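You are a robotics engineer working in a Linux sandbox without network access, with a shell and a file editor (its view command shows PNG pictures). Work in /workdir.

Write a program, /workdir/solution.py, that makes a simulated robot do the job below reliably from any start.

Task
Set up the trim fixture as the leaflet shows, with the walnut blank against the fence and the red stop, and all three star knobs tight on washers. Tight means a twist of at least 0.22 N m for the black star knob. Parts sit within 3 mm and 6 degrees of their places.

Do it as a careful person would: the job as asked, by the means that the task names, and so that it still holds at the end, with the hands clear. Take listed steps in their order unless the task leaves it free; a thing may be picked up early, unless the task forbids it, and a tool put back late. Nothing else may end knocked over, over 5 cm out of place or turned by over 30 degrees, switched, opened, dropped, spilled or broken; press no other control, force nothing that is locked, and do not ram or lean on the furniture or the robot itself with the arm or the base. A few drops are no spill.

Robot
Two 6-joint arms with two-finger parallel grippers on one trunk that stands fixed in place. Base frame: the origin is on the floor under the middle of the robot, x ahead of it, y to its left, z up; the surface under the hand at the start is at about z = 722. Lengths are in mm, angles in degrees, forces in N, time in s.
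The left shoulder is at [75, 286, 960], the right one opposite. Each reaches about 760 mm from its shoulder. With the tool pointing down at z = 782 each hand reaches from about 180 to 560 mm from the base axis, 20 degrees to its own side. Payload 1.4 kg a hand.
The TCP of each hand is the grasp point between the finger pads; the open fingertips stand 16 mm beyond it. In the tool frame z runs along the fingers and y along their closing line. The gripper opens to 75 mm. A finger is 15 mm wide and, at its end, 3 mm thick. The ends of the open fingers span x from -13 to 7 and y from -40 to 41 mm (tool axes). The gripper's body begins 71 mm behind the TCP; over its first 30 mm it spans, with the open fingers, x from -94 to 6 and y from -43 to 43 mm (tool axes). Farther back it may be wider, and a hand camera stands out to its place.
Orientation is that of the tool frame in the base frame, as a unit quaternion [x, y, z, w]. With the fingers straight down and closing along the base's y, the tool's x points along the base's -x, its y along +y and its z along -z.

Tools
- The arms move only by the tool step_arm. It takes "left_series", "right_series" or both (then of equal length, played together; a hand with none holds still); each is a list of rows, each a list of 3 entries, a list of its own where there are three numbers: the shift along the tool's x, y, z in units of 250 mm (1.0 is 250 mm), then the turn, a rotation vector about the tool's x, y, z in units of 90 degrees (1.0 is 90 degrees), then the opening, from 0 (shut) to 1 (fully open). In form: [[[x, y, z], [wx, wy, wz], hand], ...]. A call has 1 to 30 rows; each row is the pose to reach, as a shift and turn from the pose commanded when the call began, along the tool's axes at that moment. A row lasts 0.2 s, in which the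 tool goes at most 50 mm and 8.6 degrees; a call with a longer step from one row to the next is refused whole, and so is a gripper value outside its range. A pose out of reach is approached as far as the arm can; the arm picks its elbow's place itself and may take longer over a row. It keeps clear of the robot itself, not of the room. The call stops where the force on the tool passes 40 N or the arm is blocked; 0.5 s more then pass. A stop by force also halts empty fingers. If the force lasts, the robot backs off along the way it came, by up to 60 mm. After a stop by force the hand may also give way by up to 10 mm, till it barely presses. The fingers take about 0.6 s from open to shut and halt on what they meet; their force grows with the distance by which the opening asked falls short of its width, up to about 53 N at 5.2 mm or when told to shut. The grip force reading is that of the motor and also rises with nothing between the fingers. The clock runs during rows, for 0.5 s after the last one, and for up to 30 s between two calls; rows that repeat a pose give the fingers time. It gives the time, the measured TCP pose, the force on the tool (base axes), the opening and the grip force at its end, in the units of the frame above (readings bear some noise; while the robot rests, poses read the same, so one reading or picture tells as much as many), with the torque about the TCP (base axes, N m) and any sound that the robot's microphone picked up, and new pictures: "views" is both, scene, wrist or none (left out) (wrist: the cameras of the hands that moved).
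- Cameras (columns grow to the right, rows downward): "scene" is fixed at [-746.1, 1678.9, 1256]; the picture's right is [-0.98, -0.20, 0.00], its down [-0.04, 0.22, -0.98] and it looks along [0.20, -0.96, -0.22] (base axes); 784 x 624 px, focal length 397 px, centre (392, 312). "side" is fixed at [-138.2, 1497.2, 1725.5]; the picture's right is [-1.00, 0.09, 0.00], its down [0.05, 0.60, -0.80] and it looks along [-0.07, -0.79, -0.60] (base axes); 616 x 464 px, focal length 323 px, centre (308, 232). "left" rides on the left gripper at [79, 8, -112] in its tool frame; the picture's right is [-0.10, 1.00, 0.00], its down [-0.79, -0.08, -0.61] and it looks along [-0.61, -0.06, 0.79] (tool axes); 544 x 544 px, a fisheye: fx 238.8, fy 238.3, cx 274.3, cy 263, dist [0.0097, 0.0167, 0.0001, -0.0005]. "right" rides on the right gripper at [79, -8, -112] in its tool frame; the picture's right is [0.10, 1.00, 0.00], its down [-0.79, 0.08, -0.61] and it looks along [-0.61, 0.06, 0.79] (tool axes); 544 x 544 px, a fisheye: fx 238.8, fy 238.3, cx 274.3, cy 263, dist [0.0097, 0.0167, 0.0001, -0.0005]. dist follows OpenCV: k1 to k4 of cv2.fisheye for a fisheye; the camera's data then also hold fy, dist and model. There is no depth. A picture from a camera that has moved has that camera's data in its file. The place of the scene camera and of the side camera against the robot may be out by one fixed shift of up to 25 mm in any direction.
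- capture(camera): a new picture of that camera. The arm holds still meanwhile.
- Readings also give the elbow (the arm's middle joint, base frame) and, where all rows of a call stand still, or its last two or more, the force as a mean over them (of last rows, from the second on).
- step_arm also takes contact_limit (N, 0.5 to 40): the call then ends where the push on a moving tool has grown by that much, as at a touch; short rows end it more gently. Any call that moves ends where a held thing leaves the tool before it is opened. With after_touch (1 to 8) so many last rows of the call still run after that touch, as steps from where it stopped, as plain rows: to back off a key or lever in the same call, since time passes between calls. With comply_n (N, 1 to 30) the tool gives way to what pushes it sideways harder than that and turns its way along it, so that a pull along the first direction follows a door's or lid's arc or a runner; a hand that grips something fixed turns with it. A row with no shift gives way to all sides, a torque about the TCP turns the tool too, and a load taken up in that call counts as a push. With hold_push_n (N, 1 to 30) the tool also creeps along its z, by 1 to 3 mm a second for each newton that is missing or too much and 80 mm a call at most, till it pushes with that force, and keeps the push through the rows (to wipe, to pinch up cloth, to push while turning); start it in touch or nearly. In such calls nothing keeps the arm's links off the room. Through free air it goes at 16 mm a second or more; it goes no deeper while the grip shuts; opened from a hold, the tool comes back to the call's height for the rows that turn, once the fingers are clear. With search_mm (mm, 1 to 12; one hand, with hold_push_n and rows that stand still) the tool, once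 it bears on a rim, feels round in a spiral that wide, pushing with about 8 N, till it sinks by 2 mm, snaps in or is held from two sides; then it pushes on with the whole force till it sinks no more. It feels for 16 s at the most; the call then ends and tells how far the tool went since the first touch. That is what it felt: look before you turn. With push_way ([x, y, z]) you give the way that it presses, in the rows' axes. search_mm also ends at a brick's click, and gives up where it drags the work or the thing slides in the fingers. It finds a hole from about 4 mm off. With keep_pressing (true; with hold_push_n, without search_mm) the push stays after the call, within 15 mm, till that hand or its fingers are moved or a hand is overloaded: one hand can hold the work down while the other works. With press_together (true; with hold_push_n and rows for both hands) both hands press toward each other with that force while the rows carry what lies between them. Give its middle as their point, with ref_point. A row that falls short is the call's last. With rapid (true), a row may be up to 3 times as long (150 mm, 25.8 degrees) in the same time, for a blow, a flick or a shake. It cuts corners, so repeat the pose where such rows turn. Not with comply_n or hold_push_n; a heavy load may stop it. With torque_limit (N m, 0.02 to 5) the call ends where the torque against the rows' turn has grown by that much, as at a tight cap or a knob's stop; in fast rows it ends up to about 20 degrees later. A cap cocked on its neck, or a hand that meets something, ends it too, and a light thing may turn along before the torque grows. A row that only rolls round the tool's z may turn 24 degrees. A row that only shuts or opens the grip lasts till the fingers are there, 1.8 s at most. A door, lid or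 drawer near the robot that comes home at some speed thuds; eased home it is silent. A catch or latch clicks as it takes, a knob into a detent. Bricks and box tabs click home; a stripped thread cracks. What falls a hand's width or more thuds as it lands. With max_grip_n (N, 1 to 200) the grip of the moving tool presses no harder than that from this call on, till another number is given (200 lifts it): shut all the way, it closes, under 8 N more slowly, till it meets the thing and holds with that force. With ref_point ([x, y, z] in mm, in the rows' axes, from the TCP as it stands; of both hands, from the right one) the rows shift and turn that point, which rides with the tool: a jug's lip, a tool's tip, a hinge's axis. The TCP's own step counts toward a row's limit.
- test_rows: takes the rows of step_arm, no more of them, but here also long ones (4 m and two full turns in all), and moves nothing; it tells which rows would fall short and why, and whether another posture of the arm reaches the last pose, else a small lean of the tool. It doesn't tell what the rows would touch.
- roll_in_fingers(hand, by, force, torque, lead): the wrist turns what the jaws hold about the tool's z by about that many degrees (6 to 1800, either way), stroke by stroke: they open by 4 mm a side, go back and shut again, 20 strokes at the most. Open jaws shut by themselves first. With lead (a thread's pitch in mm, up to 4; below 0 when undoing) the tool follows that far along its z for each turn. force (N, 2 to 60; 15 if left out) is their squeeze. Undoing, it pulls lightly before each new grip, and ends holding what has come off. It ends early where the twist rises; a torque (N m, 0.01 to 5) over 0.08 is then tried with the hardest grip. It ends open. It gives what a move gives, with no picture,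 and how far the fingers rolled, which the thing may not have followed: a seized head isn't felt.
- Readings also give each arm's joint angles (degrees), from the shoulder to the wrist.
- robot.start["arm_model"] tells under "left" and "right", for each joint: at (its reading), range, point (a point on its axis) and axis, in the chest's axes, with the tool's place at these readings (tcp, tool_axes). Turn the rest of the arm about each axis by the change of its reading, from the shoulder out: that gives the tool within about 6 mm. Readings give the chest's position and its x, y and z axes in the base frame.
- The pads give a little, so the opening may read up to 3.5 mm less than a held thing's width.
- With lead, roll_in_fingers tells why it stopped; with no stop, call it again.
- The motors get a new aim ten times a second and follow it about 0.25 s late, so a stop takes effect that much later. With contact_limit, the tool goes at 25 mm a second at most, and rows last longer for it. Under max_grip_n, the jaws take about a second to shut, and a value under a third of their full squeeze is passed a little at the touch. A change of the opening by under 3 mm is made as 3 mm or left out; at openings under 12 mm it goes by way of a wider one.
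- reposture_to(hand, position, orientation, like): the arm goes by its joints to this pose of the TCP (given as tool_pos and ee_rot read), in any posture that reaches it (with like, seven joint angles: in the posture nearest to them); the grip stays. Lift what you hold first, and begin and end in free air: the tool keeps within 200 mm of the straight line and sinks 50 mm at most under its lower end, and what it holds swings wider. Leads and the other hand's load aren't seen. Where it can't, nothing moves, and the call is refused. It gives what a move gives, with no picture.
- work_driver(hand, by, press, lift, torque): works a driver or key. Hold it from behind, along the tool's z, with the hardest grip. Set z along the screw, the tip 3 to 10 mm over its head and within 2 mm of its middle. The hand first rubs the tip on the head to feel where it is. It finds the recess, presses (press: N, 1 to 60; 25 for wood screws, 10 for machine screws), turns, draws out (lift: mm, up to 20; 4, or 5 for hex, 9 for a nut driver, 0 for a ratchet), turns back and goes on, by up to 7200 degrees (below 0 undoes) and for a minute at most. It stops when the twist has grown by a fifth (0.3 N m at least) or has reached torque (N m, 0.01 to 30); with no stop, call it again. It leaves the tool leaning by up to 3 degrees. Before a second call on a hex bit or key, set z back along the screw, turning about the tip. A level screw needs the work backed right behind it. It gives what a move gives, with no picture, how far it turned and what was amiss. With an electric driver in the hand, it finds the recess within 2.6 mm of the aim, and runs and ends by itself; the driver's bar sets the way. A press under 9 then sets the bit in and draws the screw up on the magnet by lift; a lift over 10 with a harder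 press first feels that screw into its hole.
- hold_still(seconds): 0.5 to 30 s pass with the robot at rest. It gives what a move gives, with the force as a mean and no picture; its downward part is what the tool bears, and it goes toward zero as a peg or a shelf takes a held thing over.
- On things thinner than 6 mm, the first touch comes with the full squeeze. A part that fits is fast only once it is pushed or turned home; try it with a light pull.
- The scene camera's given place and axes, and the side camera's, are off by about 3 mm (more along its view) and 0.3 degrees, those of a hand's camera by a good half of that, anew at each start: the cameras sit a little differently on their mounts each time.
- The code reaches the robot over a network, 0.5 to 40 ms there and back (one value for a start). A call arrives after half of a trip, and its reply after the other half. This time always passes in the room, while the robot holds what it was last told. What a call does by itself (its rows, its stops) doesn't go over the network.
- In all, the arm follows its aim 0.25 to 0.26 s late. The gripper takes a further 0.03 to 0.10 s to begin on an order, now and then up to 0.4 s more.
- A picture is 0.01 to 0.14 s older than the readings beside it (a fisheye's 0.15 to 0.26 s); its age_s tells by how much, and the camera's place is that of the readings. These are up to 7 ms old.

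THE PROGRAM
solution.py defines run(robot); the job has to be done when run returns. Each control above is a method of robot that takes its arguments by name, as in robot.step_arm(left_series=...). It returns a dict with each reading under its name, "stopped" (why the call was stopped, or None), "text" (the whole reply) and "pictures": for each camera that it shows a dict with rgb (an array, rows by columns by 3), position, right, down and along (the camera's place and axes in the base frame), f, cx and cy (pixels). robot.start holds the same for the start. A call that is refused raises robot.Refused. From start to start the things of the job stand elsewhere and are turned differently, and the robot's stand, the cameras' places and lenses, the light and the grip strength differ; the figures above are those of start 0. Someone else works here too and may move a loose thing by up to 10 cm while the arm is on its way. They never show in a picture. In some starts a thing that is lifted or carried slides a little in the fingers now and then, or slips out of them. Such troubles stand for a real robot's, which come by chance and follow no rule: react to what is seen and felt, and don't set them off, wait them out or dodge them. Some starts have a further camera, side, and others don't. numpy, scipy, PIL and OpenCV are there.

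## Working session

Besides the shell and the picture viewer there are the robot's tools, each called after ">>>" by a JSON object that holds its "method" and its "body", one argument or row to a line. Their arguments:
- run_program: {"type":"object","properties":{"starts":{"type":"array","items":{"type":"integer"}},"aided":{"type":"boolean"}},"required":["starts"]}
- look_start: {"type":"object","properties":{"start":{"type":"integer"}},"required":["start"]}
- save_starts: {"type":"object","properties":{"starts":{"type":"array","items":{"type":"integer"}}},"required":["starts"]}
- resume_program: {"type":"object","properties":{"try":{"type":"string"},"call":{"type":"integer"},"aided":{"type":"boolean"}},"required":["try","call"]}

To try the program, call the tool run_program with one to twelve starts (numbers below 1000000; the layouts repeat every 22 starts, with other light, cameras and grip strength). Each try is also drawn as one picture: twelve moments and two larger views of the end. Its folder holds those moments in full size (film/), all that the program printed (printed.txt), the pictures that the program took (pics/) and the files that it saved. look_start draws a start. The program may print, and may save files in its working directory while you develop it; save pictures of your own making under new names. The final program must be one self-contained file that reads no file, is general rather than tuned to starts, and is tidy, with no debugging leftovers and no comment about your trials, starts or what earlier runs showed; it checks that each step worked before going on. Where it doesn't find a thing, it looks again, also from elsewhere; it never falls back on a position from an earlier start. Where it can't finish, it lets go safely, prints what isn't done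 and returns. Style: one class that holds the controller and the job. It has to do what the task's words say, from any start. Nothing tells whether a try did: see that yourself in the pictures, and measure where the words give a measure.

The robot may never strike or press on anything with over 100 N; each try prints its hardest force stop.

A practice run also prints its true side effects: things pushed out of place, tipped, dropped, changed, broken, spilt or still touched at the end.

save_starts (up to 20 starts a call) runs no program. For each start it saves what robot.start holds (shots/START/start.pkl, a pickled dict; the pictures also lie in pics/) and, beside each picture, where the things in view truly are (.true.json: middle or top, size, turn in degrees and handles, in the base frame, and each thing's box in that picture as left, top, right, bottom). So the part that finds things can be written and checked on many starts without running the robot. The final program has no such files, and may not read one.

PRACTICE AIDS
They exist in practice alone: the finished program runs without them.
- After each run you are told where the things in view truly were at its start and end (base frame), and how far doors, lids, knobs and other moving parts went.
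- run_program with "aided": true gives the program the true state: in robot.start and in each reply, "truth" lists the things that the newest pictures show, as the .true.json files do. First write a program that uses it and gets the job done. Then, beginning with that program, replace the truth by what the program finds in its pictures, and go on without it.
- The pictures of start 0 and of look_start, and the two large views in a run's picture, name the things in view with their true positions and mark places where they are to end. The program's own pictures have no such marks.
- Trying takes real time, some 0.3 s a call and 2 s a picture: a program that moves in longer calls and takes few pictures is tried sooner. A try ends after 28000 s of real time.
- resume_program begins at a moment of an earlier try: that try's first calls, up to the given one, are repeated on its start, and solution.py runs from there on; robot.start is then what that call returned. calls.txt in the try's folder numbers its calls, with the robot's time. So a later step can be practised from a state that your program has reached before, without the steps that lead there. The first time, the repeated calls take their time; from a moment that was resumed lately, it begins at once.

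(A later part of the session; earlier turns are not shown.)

```bash
cd /workdir && cat src/40_vision.py src/50_plan.py
```

```text
    # Pictures

    @staticmethod
    def project(view, points):
        local = (points - view.pose[:3, 3]) @ view.pose[:3, :3]
        across = np.hypot(local[..., 0], local[..., 1]) + 1e-9
        angle = np.arctan2(across, local[..., 2])
        return local[..., :2] * (angle * np.polyval(view.lens, angle ** 2) / across)[..., None] * view.focal + view.centre

    @staticmethod
    def rays(view, pixels):
        flat = (pixels - view.centre) / view.focal
        angle = radius = np.hypot(flat[..., 0], flat[..., 1]) + 1e-9
        for _ in range(6):
            angle = radius / np.polyval(view.lens, angle ** 2)
        local = np.concatenate([flat * (np.sin(angle) / radius)[..., None], np.cos(angle)[..., None]], -1)
        return local @ view.pose[:3, :3].T

    def on_level(self, view, pixels, height):
        """Where the rays through these pixels meet a level."""
        rays, eye = self.rays(view, pixels), view.pose[:3, 3]
        return eye + rays * ((height - eye[2]) / np.minimum(rays[..., 2], -1e-3))[..., None]

    @staticmethod
    def sample(image, pixels):
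        grid = pixels.reshape(len(pixels), -1, 2).astype(np.float32)
        values = cv2.remap(image, grid, None, cv2.INTER_LINEAR, borderMode=cv2.BORDER_CONSTANT)
        return values.reshape(pixels.shape[:-1] + image.shape[2:])

    def cover(self, view, pieces, margin=0):
        """The pixels that these convex clouds of points cover."""
        mask = np.zeros(view.image.shape[:2], np.uint8)
        for piece in pieces:
            outline = cv2.convexHull((self.project(view, piece) * 16).astype(np.int32))
            cv2.fillConvexPoly(mask, outline, 1, shift=4)
        return cv2.dilate(mask, np.ones((2 * margin + 1,) * 2, np.uint8)) > 0

    @staticmethod
    def finger_pieces(width):
        pieces = []
        for side in (1, -1):
            cuts = [np.c_[oblong(x0, x1, y0, y1) + (0, width / 2), np.full(4, z)] * (1, side, 1)
                    for z, x0, x1, y0, y1 in FINGER]
            pieces += [np.vstack(pair) for pair in zip(cuts, cuts[1:])]
        return pieces

    def new_view(self, arm, picture):
        """A picture of a hand camera, with the pixels that the hand itself leaves free."""
        view = Record(arm=arm, pose=self.camera(arm), lens=np.r_[picture['dist'][::-1], 1], tints={},
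                      focal=np.array([picture['f'], picture['fy']]), centre=np.array([picture['cx'], picture['cy']]),
                      image=cv2.GaussianBlur(picture['rgb'].astype(np.float32), (0, 0), 0.6))
        rows, columns = np.indices(view.image.shape[:2])
        inside = np.hypot(columns - view.centre[0], rows - view.centre[1]) < 1.09 * view.focal[0]
        carriage = oblong(-95, 11, -arm.width / 2 - 24, max(44, arm.width / 2 + 24)) * (1, arm.side)
        hand = self.finger_pieces(arm.width) + [extruded(*prism) for prism in HAND + [(carriage, -72, -63)]]
        view.free = inside & ~self.cover(view, [carry(self.tool(arm), piece) for piece in hand], 4)
        return view

    def tint(self, view, kind):
        """How much each pixel has the colour of this kind of part, from 0 to 1."""
        if not view.tints:
            grid = np.stack(np.meshgrid(np.arange(-150, 151, 10), np.arange(-390, 391, 10), [BOARD_TOP]), -1)
            grid = grid.reshape(-1, 3)
            pixels = self.project(view, grid[~self.hidden_by(self.fixed[1], view.pose[:3, 3], grid, 3)])
            colours = self.sample(view.image, pixels)[self.sample(view.free.astype(np.float32), pixels) > 0.99]
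            grey = np.median(colours, 0) if len(colours) > 20 else np.full(3, 120.0)
            red, green, blue = np.moveaxis(np.log((view.image + 2) / (grey + 2)), -1, 0)
            view.tints[None] = np.dstack([red - blue, red - green, np.maximum(red, blue)]).astype(np.float32)
        if kind not in view.tints:
            tint = 1
            for weights, low, high, soft in TINTS[kind]:
                value = view.tints[None] @ np.float32(weights)
                tint = tint * np.clip(0.5 + np.minimum(value - low, high - value) / (2 * soft), 0, 1)
            view.tints[kind] = tint
        return view.tints[kind]

    # Edges

    @staticmethod
    def edges(thing, eye):
        """Short lengths of the edges that face the eye: middles, ways, and kinds.

        Kind 1 is part of the outline and 2 the rim of a hole; both have their inside on the left.
        """
        eye = carry(np.linalg.inv(thing.pose), eye)
        runs = []
        for outline, low, high in thing.shape.prisms:
            ahead = np.roll(outline, -1, 0)
            way = unit(ahead - outline)
            front = ((eye[:2] - outline) * way[:, ::-1] * (1, -1)).sum(1) > 0
            for level, sense, facing in ((high, 1, eye[2] > high), (low, -1, eye[2] < low)):
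                ends = [np.c_[points, np.full(len(points), level)][front | facing] for points in (outline, ahead)]
                runs.append((*ends[::sense if facing else -sense], (front != facing)[front | facing]))
            before = np.roll(front, 1)
            sharp = (way * np.roll(way, 1, 0)).sum(1) < 0.6
            shown = (front != before) | (front & sharp & (len(outline) < 12))
            heights = np.where(before[shown, None], (low, high), (high, low)).T
            runs.append((*(np.c_[outline[shown], z] for z in heights), (front != before)[shown]))
        top, bottom = thing.shape.corners[:, 2].max(), thing.shape.corners[:, 2].min()
        for x, y, radius in thing.shape.holes:
            rim = np.c_[circle(radius, (x, y), 16), np.full(16, top if eye[2] > top else bottom)]
            runs.append((rim, np.roll(rim, -1 if eye[2] > top else 1, 0), np.full(16, 2)))
        starts, ends, kinds = (np.concatenate(column) for column in zip(*runs))
        counts = np.maximum(1, np.linalg.norm(ends - starts, axis=1) // (2.9 + thing.shape.radius / 200)).astype(int)
        run = np.repeat(np.arange(len(counts)), counts)
        ways = (ends - starts)[run] / counts[run, None]
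        middles = starts[run] + ways * (np.arange(len(run)) - (np.cumsum(counts) - counts)[run] + 0.5)[:, None]
        return carry(thing.pose, middles), ways @ thing.pose[:3, :3].T, kinds[run]

    @staticmethod
    def hidden_by(thing, eye, points, margin):
        """Which points lie behind or within the thing, made thicker by the margin."""
        back = np.linalg.inv(thing.pose)
        eye, points = carry(back, eye), carry(back, points)
        hidden = np.zeros(len(points), bool)
        near = np.linalg.norm(np.cross(unit(points - eye), eye), axis=1) < thing.shape.radius + 2
        for piece in thing.shape.pieces if near.any() else ():
            normals = piece.planes[:, :3]
            rate = (points[near] - eye) @ normals.T
            cross = (margin - piece.planes[:, 3] - normals @ eye) / np.where(np.abs(rate) < 1e-9, 1e-9, rate)
            hidden[near] |= np.where(rate < 0, cross, 0).max(1) < np.where(rate >= 0, cross, 1).min(1).clip(max=1)
        return hidden

    def probe(self, view, things, pivot, doubt):
        """Seeks the visible edges of these things in the picture, each across its own way."""
        eye = view.pose[:3, 3]
        found = [self.edges(thing, eye) for thing in things]
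        names = np.repeat([thing.kind for thing in things], [len(points) for points, _, _ in found])
        points, ways, kinds = (np.concatenate(column) for column in zip(*found))
        free = view.free.astype(np.float32)
        shown = (self.sample(free, self.project(view, points)) > 0.5) & ((names != 'board') | (points[:, 2] > 11))
        for other in self.fixed + self.parts:
            loose = all(other is not thing for thing in things + self.fixed)
            margin = 1.0 if loose and things[0] is self.fixed[0] else -0.3
            shown[shown] = ~self.hidden_by(other, eye, points[shown], margin) if shown.any() else False
        if not shown.any():
            return None
        points, ways, kinds, names = points[shown], ways[shown], kinds[shown], names[shown]
        pixels = self.project(view, points)
        along = (self.project(view, points + ways / 100) - pixels) * 100
        share = np.minimum(1, np.linalg.norm(along, axis=1) / 4)
        along = unit(along)
        across = along[:, ::-1] * (-1, 1)
        slope = ((self.project(view, points + np.eye(3)[:, None] / 100) - pixels) * across).sum(-1).T * 100
        slope = np.c_[slope, np.radians(np.cross(points - pivot, slope))]
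        reach = int(np.clip(2.5 * np.percentile(np.sqrt((slope @ doubt * slope).sum(1)), 80), 4, 60))
        offsets = np.arange(-reach - 2.0, reach + 3)
        line = pixels[:, None] + across[:, None] * offsets[:, None]
        colour = sum(self.sample(view.image, line + side * along[:, None]) for side in (-1.3, 0, 1.3)) / 3
        change = (colour[:, 2:] - colour[:, :-2]) / 2
        strength = np.sqrt((change ** 2).mean(-1) + 3 * change.var(-1))
        outward_lighter = ((kinds == 2) & (names != 'washer')) | ((kinds == 1) & (names == 'stud'))
        strength[outward_lighter] = change[outward_lighter].mean(-1)
        strength[names == 'board'] = change[names == 'board'] @ (0.8, 0, -0.8)
        strength = np.maximum(strength, 0) * (self.sample(free, line[:, 1:-1]) > 0.99)
        before, here, after = strength[:, :-2], strength[:, 1:-1], strength[:, 2:]
        peaks = (here > before) & (here >= after) & (before > 0) & (after > 0)
        contrast = peaks * here / (colour[:, 2:-2].mean(-1) + 25)
        weight = contrast ** 2 / (contrast ** 2 + 0.03 ** 2) * (contrast > 0.01)
        if things[0].kind in TINTS:
            tint = self.sample(self.tint(view, things[0].kind), line)
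            inner, outer = tint[:, :-4], tint[:, 4:]
            weight *= np.where(kinds[:, None] == 1, 0.15 + 0.85 * inner * (1 - 0.7 * outer), 0.7)
        best = np.argsort(-weight * (1 + contrast), 1)[:, :4]
        shift = offsets[2:-2] + np.clip((before - after) / 2 / np.minimum(before - 2 * here + after, -1e-9), -0.5, 0.5)
        return Record(shift=np.take_along_axis(shift, best, 1), weight=np.take_along_axis(weight, best, 1),
                      share=share, slope=slope, reach=np.full(len(share), reach))

    @staticmethod
    def agreement(edges, steps, blur):
        misfit = edges.shift - (steps @ edges.slope.T)[..., None]
        return edges.weight * edges.share[:, None] / (1 + (misfit / blur) ** 2) ** 2

    def descend(self, edges, step, mean, sureness, blurs):
        """Robust least squares from one first guess: the step, its information, and its merit."""
        rows = np.arange(len(edges.share))
        for blur in blurs:
            agreement = self.agreement(edges, step, blur)
            best = agreement.argmax(1)
            weighted = edges.slope.T * agreement[rows, best] / 0.8 ** 2
            information = weighted @ edges.slope
            step = np.linalg.solve(information + sureness, weighted @ edges.shift[rows, best] + sureness @ mean)
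        merit = self.agreement(edges, step, blurs[-1]).max(1).sum()
        return Record(step=step, information=information, merit=merit, count=edges.share.sum(),
                      rank=merit - (step - mean) @ sureness @ (step - mean) / 2)

    def align(self, views, things, pivot, doubt):
        """Finds the motion about the pivot that lays the things' edges on those in the pictures."""
        sureness, moved, fit = np.linalg.inv(doubt), frame(pivot), None
        for _ in range(4):
            back = frame(pivot) @ np.linalg.inv(moved)
            probes = [self.probe(Record(**{**vars(view), 'pose': back @ view.pose}), things, pivot, doubt)
                      for view in views]
            probes = [vars(probe) for probe in probes if probe]
            if not probes:
                return None
            edges = Record(**{key: np.concatenate([probe[key] for probe in probes]) for key in probes[0]})
            mean, reach = between(frame(pivot), back @ frame(pivot)), edges.reach.max()
            if reach > 5:
                guesses = self.random.multivariate_normal(np.zeros(6), doubt, 20 * reach + 100)
                guesses[0] = 0
                few = Record(**{key: value[::1 + len(value) // 300] for key, value in vars(edges).items()})
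                order = np.argsort(-self.agreement(few, guesses, reach / 5).max(-1).sum(-1))[:10]
                fits = [self.descend(edges, guess, mean, sureness, np.geomspace(reach * 0.3, 1.5, 8))
                        for guess in guesses[order]]
                fit = max(fits, key=lambda candidate: candidate.rank)
            else:
                fit = self.descend(edges, np.zeros(6), mean, sureness, [2, 1.5, 1, 1, 0.8, 0.8])
            moved = moved @ frame(fit.step[:3], turn(fit.step[3:]))
            doubt = doubt / 9
            if reach <= 5 and np.abs(edges.slope @ fit.step).max() < 0.7:
                break
        fit.motion = moved @ np.linalg.inv(frame(pivot))
        return fit

    def locate(self, view):
        """Finds the camera by the board's edges, and learns the arm's errors from that."""
        arm = view.arm
        slope = self.camera_slope(arm)
        expected = slope @ arm.doubt @ slope.T
        fit = self.align([view], self.fixed, view.pose[:3, 3], expected)
        view.located = bool(fit) and fit.merit > max(25, 0.15 * fit.count)
        if view.located:
            found = np.linalg.inv(fit.motion) @ view.pose
            noise = np.linalg.inv(fit.information + 1e-6 * np.eye(6)) * 2
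            gain = arm.doubt @ slope.T @ np.linalg.inv(expected)
            for _ in range(2):
                arm.hidden = arm.hidden + gain @ between(self.camera(arm), found)
            arm.doubt = arm.doubt - arm.doubt @ slope.T @ np.linalg.solve(expected + noise, slope @ arm.doubt)
            view.pose = found
        return fit

    def find_board(self, views):
        """Seeks the grey board on the wooden table; the pose found is in the views' own frame."""
        cell = 6
        xs, ys = np.arange(150, 960, cell), np.arange(-900, 901, cell)
        grid = np.stack(np.meshgrid(xs, ys, [TABLE_HEIGHT + BOARD_TOP], indexing='ij'), -1)[:, :, 0]
        greyness = 0
        for view in views:
            pixels = self.project(view, grid)
            colour = self.sample(view.image, pixels)
            warmth = (colour[..., 0] - colour[..., 2]) / (colour[..., 0] + colour[..., 2] + 20)
            light = colour.mean(-1) * (self.sample(view.free.astype(np.float32), pixels) > 0.99)
            usable = light > 0.4 * np.percentile(light, 95)
            low, high = np.percentile(warmth[usable], (5, 60))
            greyness = greyness + np.clip(((low + high) / 2 - warmth) / (high - low) * 3, -1, 1) * usable
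        offsets = np.stack(np.meshgrid(*[np.arange(-80, 81) * cell] * 2, [0], indexing='ij'), -1)[:, :, 0]
        found = []
        for yaw in range(-45, 46, 3):
            beyond = (np.abs(offsets @ turn(yaw * Z)) - (160, 400, 100)).max(-1)
            template = np.select([beyond < -50, beyond < 0, beyond < 50], [0.3, 1, -1]).astype(np.float32)
            match = cv2.filter2D(greyness.astype(np.float32), -1, template, borderType=cv2.BORDER_CONSTANT)
            row, column = np.unravel_index(match.argmax(), match.shape)
            found.append((match.max() / np.abs(template).sum(), xs[row], ys[column], yaw))
        match, x, y, yaw = max(found)
        return frame((x, y, TABLE_HEIGHT), turn(yaw * Z)), match

    def refine(self, part, views, doubt):
        """Fits a part's pose to its edges in the pictures."""
        fit = self.align(views, [part], part.pose[:3, 3], doubt)
        if fit:
            part.pose = fit.motion @ part.pose
        return fit

    # Planning

    def relief(self, margin, without=()):
        """A map of the heights on the table, a cell to the millimetre, with everything made wider."""
        ground = np.zeros(2 * RELIEF_MIDDLE, np.float32)
        things = [thing for thing in self.fixed + self.parts if all(thing is not other for other in without)]
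        pieces = [carry(thing.pose, piece.corners) for thing in things for piece in thing.shape.pieces]
        for piece in sorted(pieces, key=lambda corners: corners[:, 2].max()):
            outline = cv2.convexHull(np.round(piece[:, :2] + RELIEF_MIDDLE)[:, ::-1].astype(np.int32))
            cv2.fillConvexPoly(ground, outline, float(piece[:, 2].max()))
        behind = ground[RELIEF_MIDDLE[0] + LEAFLET_FOOT:, RELIEF_MIDDLE[1] - 220:RELIEF_MIDDLE[1] + 220]
        np.maximum(behind, np.arange(len(behind))[:, None] * 1.45 + 3, out=behind)
        return cv2.dilate(ground, cv2.getStructuringElement(cv2.MORPH_ELLIPSE, (2 * margin + 1,) * 2))

    @staticmethod
    def height_at(ground, points):
        cells = np.clip(np.round(points[..., :2]).astype(int) + RELIEF_MIDDLE, 0, 2 * RELIEF_MIDDLE - 1)
        return ground[cells[..., 0], cells[..., 1]]

    def clearance(self, ground, poses, points):
        points = carry(poses, points)
        return (points[..., 2] - self.height_at(ground, points)).min(-1)

    @staticmethod
    def fill(corners, spacing):
        """Points about this far apart between all pairs of corners, and the corners themselves."""
        share = np.linspace(0, 1, 2 + int(np.ptp(corners, axis=0).max() / spacing))[:, None, None, None]
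        points = (corners[:, None] * share + corners * (1 - share)).reshape(-1, 3)
        return np.vstack([corners, points[np.unique(points // spacing, axis=0, return_index=True)[1]]])

    def hand_points(self, opening):
        key = int(opening)
        if key not in self.hand_clouds:
            fingers = self.finger_pieces(key)
            self.hand_clouds[key] = np.vstack(
                [self.fill(piece, 6 if piece[:, 2].max() > 0 else 14) for piece in fingers]
                + [self.fill(extruded(*prism), 20) for prism in (HAND[0], CAMERA_BODY)] + [extruded(*HAND[2])])
        return self.hand_clouds[key]

    def held_points(self, arm):
        if not arm.held:
            return np.zeros((0, 3))
        in_hand = np.linalg.inv(self.tool(arm)) @ arm.held.pose
        return carry(in_hand, np.vstack([self.fill(piece.corners[::1 + len(piece.corners) // 12], 12)
                                         for piece in arm.held.shape.pieces]))

    @staticmethod
    def grips(kind):
        """Ways to hold a part: the tool's pose in the part's frame, the width, and a cost for each."""
        poses, widths, costs = [], [], []
        for yaw, width, point, cost in GRIPS[kind]:
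            for x, z, pad_cost in PADS[kind]:
                for side in (0, 180):
                    pitch = np.arange(-180, 180, 5.0)[:, None]
                    rotation = turn((yaw + side) * Z) @ turn(-pitch * Y) @ DOWN
                    poses.append(frame(point - rotation @ (x, 0, z), rotation))
                    widths.append(np.full(len(pitch), width))
                    costs.append(np.full(len(pitch), cost + pad_cost))
        return Record(poses=np.concatenate(poses), widths=np.concatenate(widths), costs=np.concatenate(costs))

    def reach_cost(self, arm, tools, openings, grounds, care=0.3):
        """How awkward each of these tool poses is; infinite where it can't be taken."""
        cost = np.full(len(tools), np.inf)
        wrist = carry(np.linalg.inv(self.stand(arm)) @ tools, (-44, 0, -165)) - arm.points[0]
        open_to = ((np.abs(tools[:, 2, 1]) < 0.55) & (tools[:, 2, 2] < -0.55) & (np.hypot(*wrist.T[:2]) < 570)
                   & (tools[:, 0, 0] * wrist[:, 0] + tools[:, 1, 0] * wrist[:, 1] < 0.65 * np.hypot(*wrist.T[:2])))
        for opening in np.unique(openings[open_to]):
            chosen = np.flatnonzero(open_to & (openings == opening))
            tight, wide = (self.clearance(ground, tools[chosen], self.hand_points(opening)) for ground in grounds)
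            cost[chosen] = np.where(tight > -1, np.clip(2 - tight, 0, 3) / 3 + np.clip(2 - wide, 0, 4) / 4, np.inf)
        chosen = np.flatnonzero(np.isfinite(cost))
        if len(chosen):
            joints, room = self.inverse(arm, tools[chosen])
            lean = np.degrees(np.arccos(-tools[chosen, 2, 2].clip(-1, 1)))
            cost[chosen] += (np.where(room > 2.5, np.clip(14 - room, 0, 14) ** 2 / 70, np.inf) + (lean / 35) ** 2
                             + (joints[:, 5] / 130) ** 2 + np.abs(tools[chosen, 2, 1]) * 6
                             + care * (np.clip(64 - joints[:, 2], 0, None) / 12) ** 2)
        return cost

    def station(self, poses, grips, grounds, extra=0.0, room=JAW_ROOM, care=0.3):
        """A place for a part, in its equal poses, with what each grip of each arm costs there."""
        tools = poses[:, None] @ grips.poses
        openings = np.broadcast_to(np.minimum(75, grips.widths + 2 * room), tools.shape[:2]).ravel()
        costs = np.array([self.reach_cost(arm, tools.reshape(-1, 4, 4), openings, grounds, care)
                          .reshape(tools.shape[:2]) + extra for arm in self.arms])
        return Record(poses=poses, choice=costs.argmin(1), cost=costs.min(1))

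    def free_spots(self, part, ground):
        """Clear, level places in front of the board, one between the arms and one before each."""
        bases = [carry(self.stand(arm), arm.points[0]) for arm in self.arms]
        grid = np.stack(np.meshgrid(np.arange(-280, -190, 10), np.arange(-450, 451, 10)), -1).reshape(-1, 2)
        ring = np.vstack([circle(radius) for radius in np.linspace(4, min(part.shape.radius + 22, 45), 6)])
        grid = grid[self.height_at(ground, grid[:, None] + ring).max(1) < 1]
        wishes = [bases[0] * share + bases[1] * (1 - share) + (280, 0, 0) for share in (0.5, 0.2, 0.8)]
        return [grid[np.linalg.norm(grid - wish[:2], axis=1).argmin()] for wish in wishes]

    def plan(self, part, goal, resting_places=()):
        """The first carry of the cheapest way to the goal, by way of resting places if need be."""
        kind, grips = part.kind, self.grips(part.kind)
        grounds = [self.relief(margin, [part]) for margin in (2, 6)]
        equals = frame(rotation=EQUAL_TURNS[kind])
        spins = frame(rotation=turn(np.arange(0, 360, 15)[:, None] * Z))
        finals = goal @ (spins if kind in ROUND else equals)
        low_view = -(finals[:, None] @ grips.poses)[..., 2, :3] @ unit(np.array([79, 0, -120]))
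        squint = np.where(low_view < -0.24, np.clip(low_view + 0.75, 0, 1) ** 2 * 25, np.inf)
        if kind == 'knob':
            squint = squint + np.where(grips.widths > 37, np.inf, 0)
        stations = [self.station(part.pose @ equals, grips, grounds), self.station(finals, grips, grounds, squint, 3, 1)]
        route = self.cheapest(stations, grips)
        if route.cost > 2 * CARRY_COST + 3:
            upright = part.pose[2, 2] > 0.9 or kind in ('pin', 'washer')
            stations += [self.station(pose @ spins, grips, grounds, squint / 2, 4, 0.6) for pose in resting_places]
            for spot in self.free_spots(part, grounds[0]):
                for rest in RESTS[kind][:1 if upright else None]:
                    pose = frame((*spot, 0)) @ rest
                    if kind in ROUND and abs(rest[2, 2]) > 0.99:
                        variants = [pose @ spins]
                    else:
                        variants = frame(pose[:3, 3], spins[::2, :3, :3] @ pose[:3, :3])[:, None] @ equals
                    for poses in variants:
                        if self.clearance(grounds[1], poses[0], self.fill(part.shape.corners[::1 + len(part.shape.corners) // 12], 10)) > -1:
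                            stations.append(self.station(poses, grips, grounds, RELAY_COST.get(kind, 0)))
            route = self.cheapest(stations, grips)
        if not np.isfinite(route.cost):
            return None
        start, end = stations[0], stations[route.station]
        return Record(arm=self.arms[route.arm], station=route.station, width=grips.widths[route.grip],
                      cost=route.cost, grip=grips.poses[route.grip],
                      start=start.poses[start.choice[route.arm, route.grip]],
                      end=end.poses[end.choice[route.arm, route.grip]])

    @staticmethod
    def cheapest(stations, grips):
        """The first step from station 0 on the cheapest chain of carries to station 1."""
        costs = np.array([station.cost for station in stations])
        steps = np.array([(costs + cost + grips.costs).min((1, 2)) for cost in costs]) + CARRY_COST
        to_go = np.where(np.arange(len(stations)) == 1, 0, np.inf)
        for _ in range(4):
            to_go = np.minimum(to_go, (steps + to_go).min(1))
        station = 1 + np.argmin((steps[0] + to_go)[1:])
        first = costs[0] + costs[station] + grips.costs
        arm, grip = np.unravel_index(first.argmin(), first.shape)
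        return Record(cost=to_go[0], station=station, arm=arm, grip=grip)

    def viewpoint(self, arm, point, distance, lean=20, swing=0):
        """Joint angles from which the camera sees a point clear of the fingers, leaning about so."""
        away = point - carry(self.stand(arm), arm.points[0])
        leans, swings, stretches = (grid.ravel() for grid in np.meshgrid(
            np.arange(-10, 61, 10), np.arange(-60, 61, 15), (1, 1.25, 1.6, 2.2)))
        bearing = np.degrees(np.arctan2(away[1], away[0]))
        rotations = turn((bearing + swings)[:, None] * Z) @ turn(-leans[:, None] * Y) @ DOWN
        sight = arm.mount[:3, 3] + (distance * stretches)[:, None] * unit(np.array([-0.15, 0, 1]))
        tools = frame(point - (rotations @ sight[..., None])[..., 0], rotations)
        joints, room = self.inverse(arm, tools)
        points = np.vstack([self.hand_points(arm.opening), self.held_points(arm)])
        possible = (room > 8) & (self.clearance(self.relief(12, [arm.held]), tools, points) > 20)
        cost = ((leans - lean) / 20) ** 2 + ((swings - swing) / 25) ** 2 + (stretches - 1) * 8
        return joints[np.where(possible, cost, np.inf).argmin()] if possible.any() else None
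```

```bash
cd /workdir && cat src/60_handle.py src/62_parts.py src/70_job.py src/90_run.py; echo ------; cat dev/harness.py dev/e2.py build.py dev/ed.py dev/lg.sh dev/lv.py
```

```text
    # Handling

    def park(self, arm):
        """Takes an arm up to its own side, out of the other's way."""
        pose = frame(arm.points[0] * (1, 1, 0) + (260, 130 * arm.side, TABLE_HEIGHT + 250), DOWN)
        goal = self.inverse(arm, self.stand(arm) @ pose)[0]
        if np.abs(goal - arm.joints).max() > 6:
            self.travel(arm, goal)

    def use(self, arm):
        for other in self.arms:
            if other is not arm:
                self.park(other)

    def look_at(self, arm, point, distance=190, lean=20, swing=0):
        joints = self.viewpoint(arm, np.asarray(point, float), distance, lean, swing)
        if joints is None:
            return None
        self.use(arm)
        self.travel(arm, joints)
        return self.look(arm)

    def go_over(self, arm, tool, height):
        """Travels to a place above a tool pose, or as near to that as the arm reaches."""
        self.use(arm)
        joints = self.inverse(arm, tool)[0]
        above = self.line(arm, raised(tool, height), tool, joints)[-1]
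        state = self.state(arm, above)
        above[1] += (tool[2, 3] + height - state.pose[2, 3]) / state.jacobian[2, 1]
        self.travel(arm, above)

    def rise(self, arm, height, speed=15):
        goal = raised(self.tool(arm), height)
        path = self.line(arm, goal)
        state = self.state(arm, path[-1])
        last = path[-1] + np.eye(6)[1] * (goal[2, 3] - state.pose[2, 3]) / state.jacobian[2, 1]
        self.follow(arm, ([*path, last], speed))

    @staticmethod
    def pose_doubt(part, shift, height, tilt, spin):
        """The covariance of a part's pose; a round part's turn about its own axis can't be seen."""
        doubt = spread(shift, shift, height, tilt, tilt, spin)
        if part.kind in ('pin', 'washer'):
            across = np.eye(3) - 0.999 * np.outer(part.pose[:3, 2], part.pose[:3, 2])
            doubt[3:, 3:] = across @ doubt[3:, 3:] @ across
        return doubt

    def pick(self, part, move):
        arm, grip = move.arm, move.grip
        part.pose = move.start
        arm.opening = min(75.0, move.width + 2 * JAW_ROOM)
        self.go_over(arm, part.pose @ grip, 45)
        view = self.look(arm)
        self.refine(part, [view], self.pose_doubt(part, 1.5, 0.3, 0.3, 2))
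        tool = part.pose @ grip
        self.reach_down(arm, tool)
        self.grip(arm, 0, GRIP_FORCE)
        self.note('gripped', arm.width, between(self.tool(arm), tool))
        if not -4 < arm.width - move.width < 3:
            raise Mishap(f'the jaws missed the {part.kind}')
        view = self.look(arm)
        self.centre_in_jaws(arm, part, grip)
        self.refine(part, [view], self.pose_doubt(part, 1.0, 0.3, 0.5, 1))
        arm.held, arm.held_width = part, arm.width
        arm.grasp = arm.first_grasp = np.linalg.inv(self.camera(arm)) @ part.pose
        self.rise(arm, 45)

    def centre_in_jaws(self, arm, part, grip):
        """Moves a part's pose as shutting jaws move the part: to their middle and square to them."""
        tool, planned = self.tool(arm), part.pose @ grip
        if part.kind not in ('pin', 'washer'):
            twist = np.degrees(np.arcsin(np.cross(planned[:3, 1], tool[:3, 1])[2]))
            planned = nudge(planned, (0, 0, 0, 0, 0, twist))
        level = unit(tool[:3, 1] * (1, 1, 0))
        planned[:3, 3] += level * ((tool[:3, 3] - planned[:3, 3]) @ tool[:3, 1])
        part.pose = planned @ np.linalg.inv(grip)

    def see_held(self, arm):
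        """Looks at the held part again, since it may have slid in the fingers."""
        part = arm.held
        if arm.width < arm.held_width - 5:
            raise Mishap(f'the {part.kind} slipped out of the fingers')
        view = self.look(arm)
        fits = []
        for shift, tilt in ((0.8, 1), (4, 5)):
            part.pose = self.camera(arm) @ arm.first_grasp
            axes = np.kron(np.eye(2), self.tool(arm)[:3, :3])
            doubt = axes @ spread(shift, 0.6, shift, 0.5, tilt, 0.5 + 4 * (part.kind == 'knob')) @ axes.T
            fit = self.refine(part, [view], doubt)
            fits.append((fit.merit if fit else 0, part.pose))
        slid = fits[1][0] > 1.3 * fits[0][0] + 1.5
        part.pose = fits[int(slid)][1]
        arm.grasp = np.linalg.inv(self.camera(arm)) @ part.pose
        if slid:
            self.note('SLID')
            arm.first_grasp = arm.grasp

    def tool_for(self, arm, pose):
        """The tool's pose that brings the held part to this one."""
        return pose @ np.linalg.inv(arm.held.pose) @ self.tool(arm)

    def let_go(self, arm, room=3):
        arm.held = None
        self.grip(arm, arm.width + 2 * room + 2, GRIP_FORCE)

    def line_up(self, arm, entry):
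        """Steers the held part, picture by picture, to where the shoulder alone lowers it into its entry."""
        part = arm.held
        spin = FITS[part.kind][2]
        mouth = -Z * np.sign(entry[2, 2]) * np.abs(part.shape.corners[:, 2]).max()

        def miss():
            state, point, target = self.state(arm), carry(part.pose, mouth), carry(entry, mouth)
            fall = np.cross(state.axes[1], point - state.points[1])
            height = point[2] - target[2]
            wanted = height if 2 < height < 7 else 4.5
            return np.r_[target + fall / fall[2] * wanted - point, between(part.pose, entry)[3:]], point, height

        def within(error, slack):
            return (max(np.hypot(*error[:2]), abs(error[5]) * spin, np.hypot(*error[3:5]) / 3) < slack
                    and abs(error[2]) < 0.1)

        for attempt in range(8):
            self.see_held(arm)
            self.note('line', attempt, *miss()[::2])
            if within(miss()[0], 0.45 + 0.06 * attempt):
                break
            for _ in range(4):
                self.pulse(arm, *miss()[:2], spin, 0.25)
                if within(miss()[0], 0.4):
                    break
        return miss()[2]

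    def lower(self, arm, gap, goal):
        """Lowers the tool softly: over the gap by the shoulder alone, which never strays, then straight."""
        start, shoulder = arm.joints, np.eye(6)[1]
        step = shoulder * gap / -self.state(arm).jacobian[2, 1]
        rows = [start + shoulder * FRICTION + step * share for share in (0, 0.3, 0.6, 0.85, 1, 1)]
        end = self.inverse(arm, goal, start)[0]
        rows += self.rows_along(arm, [start + step, end], 4)
        self.play(arm, rows + [rows[-1]] * 2 + [end])

    def enter(self, arm, seat):
        """Brings the held part onto its pins or studs or into its hole, as far as the hand is to take it."""
        part = arm.held
        lift, release, _ = FITS[part.kind]
        entry = raised(seat, lift)
        self.approach(arm, entry)
        for attempt in range(8):
            shift = turn(attempt * 137 * Z) @ X * 0.55 * max(0, attempt - 1) ** 0.5
            height = self.line_up(arm, frame(shift) @ entry)
            self.lower(arm, height + 2.5, self.tool_for(arm, raised(entry, -9)))
            if part.pose[2, 3] < entry[2, 3] - 3:
                self.sink(arm, raised(seat, release))
            self.see_held(arm)
            self.note('entered', between(entry, part.pose), arm.force)
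            if part.pose[2, 3] < entry[2, 3] - 8:
                return
            if part.kind in ROUND:
                self.learn_height(arm, entry[2, 3] - 0.4)
            self.rise(arm, entry[2, 3] + 5.5 - part.pose[2, 3], 4)
        raise Mishap(f'the {part.kind} would not go on')

    def approach(self, arm, pose):
        self.go_over(arm, self.tool_for(arm, pose), 22)
        self.see_held(arm)
        self.slide(arm, self.tool_for(arm, raised(pose, 6)))

    def learn_height(self, arm, height):
        """A touch tells how high a small part is, and so how far along the line of sight it sits."""
        part, camera = arm.held, self.camera(arm)
        sight = unit(part.pose[:3, 3] - camera[:3, 3])
        miss = height - part.pose[2, 3]
        part.pose = frame(sight * np.clip((miss - np.clip(miss, -0.6, 0.6)) / min(sight[2], -0.4), -6, 6)) @ part.pose
        arm.grasp = arm.first_grasp = np.linalg.inv(camera) @ part.pose

    def sink(self, arm, goal):
        """Takes the held part straight down to a pose, a little at a time, as long as it follows."""
        part = arm.held
        for _ in range(6):
            left = part.pose[2, 3] - goal[2, 3]
            if left < 1.5:
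                break
            self.slide(arm, self.tool_for(arm, raised(goal, max(0, left - 10))), 4)
            self.note('sunk', between(goal, part.pose), arm.force)
            if part.pose[2, 3] - goal[2, 3] > left - 1:
                break

    def put_down(self, arm, pose, exactly=False):
        part = arm.held
        self.approach(arm, frame(4 * Y * exactly) @ pose)
        if exactly:
            self.line_up(arm, pose)
        self.lower(arm, part.pose[2, 3] - pose[2, 3], self.tool_for(arm, raised(pose, -3)))
        self.see_held(arm)
        self.note('put', between(pose, part.pose), arm.force)
        self.let_go(arm)
        part.pose = frame((*part.pose[:2, 3], pose[2, 3]), turn(between(pose, part.pose)[5] * Z) @ pose[:3, :3])
        self.rise(arm, 45)

    def easiest(self, tools, opening, costs=0.0, without=()):
        """The arm and the one of these tool poses that go together best."""
        grounds = [self.relief(margin, without) for margin in (2, 6)]
        costs = [self.reach_cost(arm, tools, np.full(len(tools), opening), grounds) + costs for arm in self.arms]
        if not np.isfinite(np.min(costs)):
            raise Mishap('neither hand reaches there')
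        arm, tool = np.unravel_index(np.argmin(costs), np.shape(costs))
        return self.arms[arm], tools[tool]

    def reach_down(self, arm, tool, accuracy=1.2):
        self.settle(arm, raised(tool, self.tool(arm)[2, 3] - tool[2, 3]), 2, 6)
        self.slide(arm, raised(tool, 1))
        self.settle(arm, tool, accuracy, accuracy)

    def squeeze_to_fence(self, blank):
        """Shuts the jaws lightly over both fence and blank, which slides the blank up to the fence."""
        grips = self.grips('fence')
        middle = frame((PIN_HOLES[0][0] - 6, blank.pose[1, 3], PLATE_TOP + 16), turn(90 * Z))
        arm, tool = self.easiest(middle @ grips.poses, 75, grips.costs)
        arm.opening = 75.0
        self.go_over(arm, tool, 40)
        self.look(arm)
        self.reach_down(arm, tool, 2)
        self.grip(arm, 0, 12)
        self.note('squeezed', arm.width)
        squeezed = abs(arm.width - 41.5) < 2
        self.let_go(arm)
        blank.pose = frame((PIN_HOLES[0][0] - 21, *blank.pose[1:3, 3]), blank.pose[:3, :3])
        self.rise(arm, 45)
        return squeezed

    def note(self, *words):
        pass

    # The job

    def calibrate(self):
        views = [self.new_view(arm, self.reply['pictures'][arm.name]) for arm in self.arms]
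        board, _ = self.find_board(views)
        for arm in self.arms:
            arm.stand = np.linalg.inv(board)
            self.take_aim(arm, arm.joints)
        views = []
        for arm in self.arms:
            for x, y, distance, lean, swing in ((0, 100, 400, 30, 0), (0, 280, 300, 20, 25), (0, 280, 260, 30, -35),
                                                (40, 0, 260, 30, 20), (-40, 120, 230, 0, -45)):
                views.append(self.look_at(arm, (x, y * arm.side, BOARD_TOP), distance, lean, swing * arm.side))
        return views


def run(robot):
    TrimFixture(robot).work()
------
import pickle, time, json, glob, os, traceback
np.set_printoptions(suppress=True,linewidth=220,precision=1)
NAMES={'brass dowel pin':'pin','beech fence bar':'fence','red stop block':'stop','walnut edging blank':'blank','yellow featherboard':'featherboard','thick steel washer':'washer','black star knob':'knob'}
class Proxy:
    def __init__(s,r): s._r=r; s.n=0; s.start=r.start; s.Refused=r.Refused; s.truth={}
    def __getattr__(s,k):
        f=getattr(s._r,k)
        def g(**kw):
            s.n+=1; r=f(**kw)
            if isinstance(r,dict) and r.get('truth'): s.truth=r['truth']
            return r
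        return g
def _y0(st): return {5:40,13:40,7:90,15:90,9:190,19:190,6:240,17:240}.get(st%22,140)
class Dev(TrimFixture):
    def __init__(s,robot,ckpt=None):
        s.st=int(os.path.basename(os.getcwd()).split('start')[1].split('_')[0]) if 'start' in os.getcwd() else -1
        s.f=open('log.txt','w',buffering=1); s.vf=open('views.pkl','wb'); s.mf=open('moves.pkl','wb'); s.t0=time.time(); s.nv=0
        if ckpt:
            d=pickle.load(open(ckpt,'rb')); s.__dict__.update(d['state']); s.robot=Proxy(robot); s.robot.n=d['n']; s.reply=robot.start; s.hand_clouds={}
            for t in s.fixed+s.parts: t.shape=SHAPES[t.kind]
        else: super().__init__(Proxy(robot))
    def note(s,*w): print('%d'%s.robot.n,*[np.round(x,2) if isinstance(x,(float,np.floating)) else x for x in w],file=s.f)
    def mark(s,name):
        st={k:v for k,v in s.__dict__.items() if k not in('robot','f','vf','mf','reply','hand_clouds','t0','nv')}
        pickle.dump(dict(state=st,n=s.robot.n),open('ck_%s.pkl'%name,'wb')); s.note('== CKPT',name,'t=%.0f real=%.0f cpu=%.0f'%(s.reply['time'],time.time()-s.t0,time.process_time()))
    def locate(s,view):
        before=view.pose; fit=super().locate(view); view.n=s.nv; s.nv+=1
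        s.note('  view',view.n,view.arm.name[0],'%d/%d'%(fit.merit,fit.count) if fit else None,between(before,view.pose))
        a=view.arm
        pickle.dump(dict(n=view.n,call=s.robot.n,arm=a.name,png=cv2.imencode('.png',s.reply['pictures'][a.name]['rgb'])[1],pose=view.pose,before=before,tool=s.tool(a),joints=a.joints,width=a.width,free=np.packbits(view.free),lens=view.lens,focal=view.focal,centre=view.centre,parts=[(t.kind,(view.pose@a.grasp if a.held is t else t.pose),t.placed,a.held is t) for t in s.parts],truth=s.robot.truth),s.vf); s.vf.flush()
        return fit
    def refine(s,part,views,doubt):
        before=part.pose; fit=super().refine(part,views,doubt)
        s.note('  refine',part.kind,'%d/%d'%(fit.merit,fit.count) if fit else None,between(before,part.pose),'at',part.pose[:3,3]); return fit
    def play(s,arm,rows,**o):
        q0=arm.joints; super().play(arm,rows,**o)
        pickle.dump((_sys._getframe(1).f_code.co_name,arm.name,q0,np.array(rows),arm.joints,arm.held.kind if arm.held else None,arm.force),s.mf); s.mf.flush()
    def true_parts(s):
        th={}
        for f in glob.glob(f'/workdir/shots/{s.st%22}/pics/*.true.json'):
            for t in json.load(open(f))['things']:
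                if t['name'] in NAMES: th[(t['name'],tuple(t['centre']))]=t
        s.parts=[s.new_thing(NAMES[t['name']],frame(np.array(t['centre'])-(545,_y0(s.st),722)+(0,0,.5*('washer' in t['name'])),turn(t['yaw']*Z)@turn((t['tilt'] if t['tilt']>20 else 0)*X))) for t in th.values()]
    def told(s,tag=''):
        a=[a for a in s.arms if a.held]
        s.note(tag,*[(x.held.pose[:3,3],between(frame(),x.held.pose)[3:].round(1).tolist() if 0 else x.held.pose[:3,2]*57.3,'F',x.force,'w',x.width) for x in a],[l for l in s.reply['text'].split('\n') if 'sound' in l or 'hear' in l])
def bring(c,part,seat,rests=()):
    lift,release,_=FITS[part.kind]
    for _ in range(5):
        m=c.plan(part,raised(seat,release),rests)
        if not m: raise Mishap('no plan '+part.kind)
        arm=m.arm; c.note('PLAN',part.kind,arm.name,m.cost,m.station,'tilt',np.degrees(np.arccos(-(m.start@m.grip)[2,2])),np.degrees(np.arccos(-(m.end@m.grip)[2,2])),c.inverse(arm,m.end@m.grip)[0])
        c.pick(part,m)
        if m.station>1+len(rests): c.put_down(arm,m.end); continue
        s=m.end if m.station>1 else raised(m.end,-release)
        if part.kind=='blank':
            c.put_down(arm,s,True); c.squeeze_to_fence(part); part.placed=True; return arm
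        if part.kind=='knob': return arm,s
        c.enter(arm,s); c.let_go(arm); part.pose=s
        v=c.look(arm); c.refine(part,[v],c.pose_doubt(part,.5,3,.5,1)); c.note('SEATED',part.kind,between(s,part.pose))
        c.rise(arm,45)
        if m.station==1: part.placed=True; return arm
def run(robot):
    c=Dev(robot)
    try:
        c.true_parts(); c.calibrate(); c.mark('cal')
        get=lambda k:max([t for t in c.parts if t.kind==k and not t.placed],key=lambda t:t.pose[1,3]-.01*t.pose[0,3])
        holes=[frame((*h,42)) for h in PIN_HOLES]
        bring(c,get('pin'),holes[0],holes[1:]); bring(c,get('pin'),holes[1]); c.mark('pins')
        bring(c,get('fence'),frame((12.7,0,PLATE_TOP+15),turn(90*Z))); c.mark('fence')
        bring(c,get('stop'),frame((-38.4,-112.2,PLATE_TOP+8),turn(-90*Z))); c.mark('stop')
        bring(c,get('blank'),frame((-19,20.3,PLATE_TOP+10),turn(90*Z))); c.mark('blank')
        bring(c,get('featherboard'),frame((-59.4+14.6,35.15,PLATE_TOP+8),turn(-90*Z))); c.mark('feather')
        for s in STUDS: bring(c,get('washer'),frame((*s,PLATE_TOP+17.5)))
        c.mark('washers')
    except Exception: c.note(traceback.format_exc()); print(traceback.format_exc()[-100:])
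import glob,sys
s=''.join(open(f).read() for f in sorted(glob.glob('/workdir/src/*.py')))
open('/workdir/dev/sol.py','w').write(s)
if len(sys.argv)>1 and sys.argv[1]!='final':
    s+="\n\nimport sys as _sys; _sys.path.insert(0,'/workdir/dev')\n"+open('/workdir/dev/harness.py').read()+open('/workdir/dev/%s.py'%sys.argv[1]).read()
if len(sys.argv)>1: open('/workdir/solution.py','w').write(s)
compile(s,'solution.py','exec')
import glob
def sub(a,b,n=1):
    """replace a by b in whichever src file holds it; only warns"""
    fs=[f for f in sorted(glob.glob('/workdir/src/*.py')) if a in open(f).read()]
    if len(fs)!=1 or (n==1 and open(fs[0]).read().count(a)!=1): print('!! SUB FAILED',len(fs),repr(a[:70])); return
    s=open(fs[0]).read(); open(fs[0],'w').write(s.replace(a,b))
def meth(name,text):
    """replace a whole method (text includes its def line); empty text deletes it"""
    import re
    for f in sorted(glob.glob('/workdir/src/*.py')):
        s=open(f).read(); m=re.search(r'(    @staticmethod\n)?    def %s\(.*?\n(?=    def |    @static|    # [A-Z]|\Z)'%name,s,re.S)
        if m: open(f,'w').write(s[:m.start()]+(text.strip('\n')+'\n\n' if text else '')+s[m.end():]); return
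    print('!! METH FAILED',name)
#!/bin/bash
# lg.sh run from to : compact log
awk -v a=${2:-0} -v b=${3:-99999} '$1+0>=a && $1+0<=b' /workdir/runs/$1/log.txt | grep -v " view \| refine \|File\|^    " | awk '/ line /{n++; last=$0; next} {if(n){print last; n=0} print}' | sed 's/  */ /g; s/\[ /[/g' | cut -c1-${4:-110}
from off import *
from mv import load
import sys
def getviews(run):
    out={}
    for d in load(run+'/views.pkl'):
        im=cv2.imdecode(d['png'],1)
        v=Record(**d); v.raw=im; v.image=cv2.GaussianBlur(im.astype(np.float32),(0,0),0.6); v.free=np.unpackbits(d['free'])[:im.shape[0]*im.shape[1]].reshape(im.shape[:2])>0; v.tints={}
        out[v.n]=v
    return out
def things_of(v): return [Record(kind=k,shape=SHAPES[k],pose=p,placed=pl,held=h) for k,p,pl,h in v.parts]
def grid(ims,cols):
    while len(ims)%cols: ims.append(ims[0]*0)
    return np.vstack([np.hstack(ims[i:i+cols]) for i in range(0,len(ims),cols)])
if __name__=='__main__':
    # lv.py run views... [size=..] [at=x,y,z] [ov=0/1]
    o=dict(a.split('=') for a in sys.argv[2:] if '=' in a); ns=[int(a) for a in sys.argv[2:] if '=' not in a]
    V=getviews('/workdir/runs/'+sys.argv[1]); c=start(0); ims=[]
    for n in ns:
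        v=V[n if n>=0 else max(V)+1+n]; T=things_of(v); held=[t for t in T if t.held]
        if 'size' in o:
            at=eval(o['at']) if 'at' in o else (held[0].pose[:3,3] if held else v.tool[:3,3])
            for ov in ([0,1] if o.get('ov','2')=='2' else [int(o['ov'])]):
                im=crop(c,v,at,float(o['size']),int(o.get('px',300)),(T+c.fixed)*ov)
                cv2.putText(im,'#%d'%v.n,(3,26),0,0.42,(255,0,0)); ims.append(im)
        else:
            im=overlay(c,v,(T+c.fixed)*int(o.get('ov',1)),int(o.get('s',1))); cv2.putText(im,'#%d'%v.n,(3,16),0,0.5,(255,0,0)); ims.append(im)
    save(ims,min(len(ims),int(o.get('cols',4 if 'size' in o else 2))))
```

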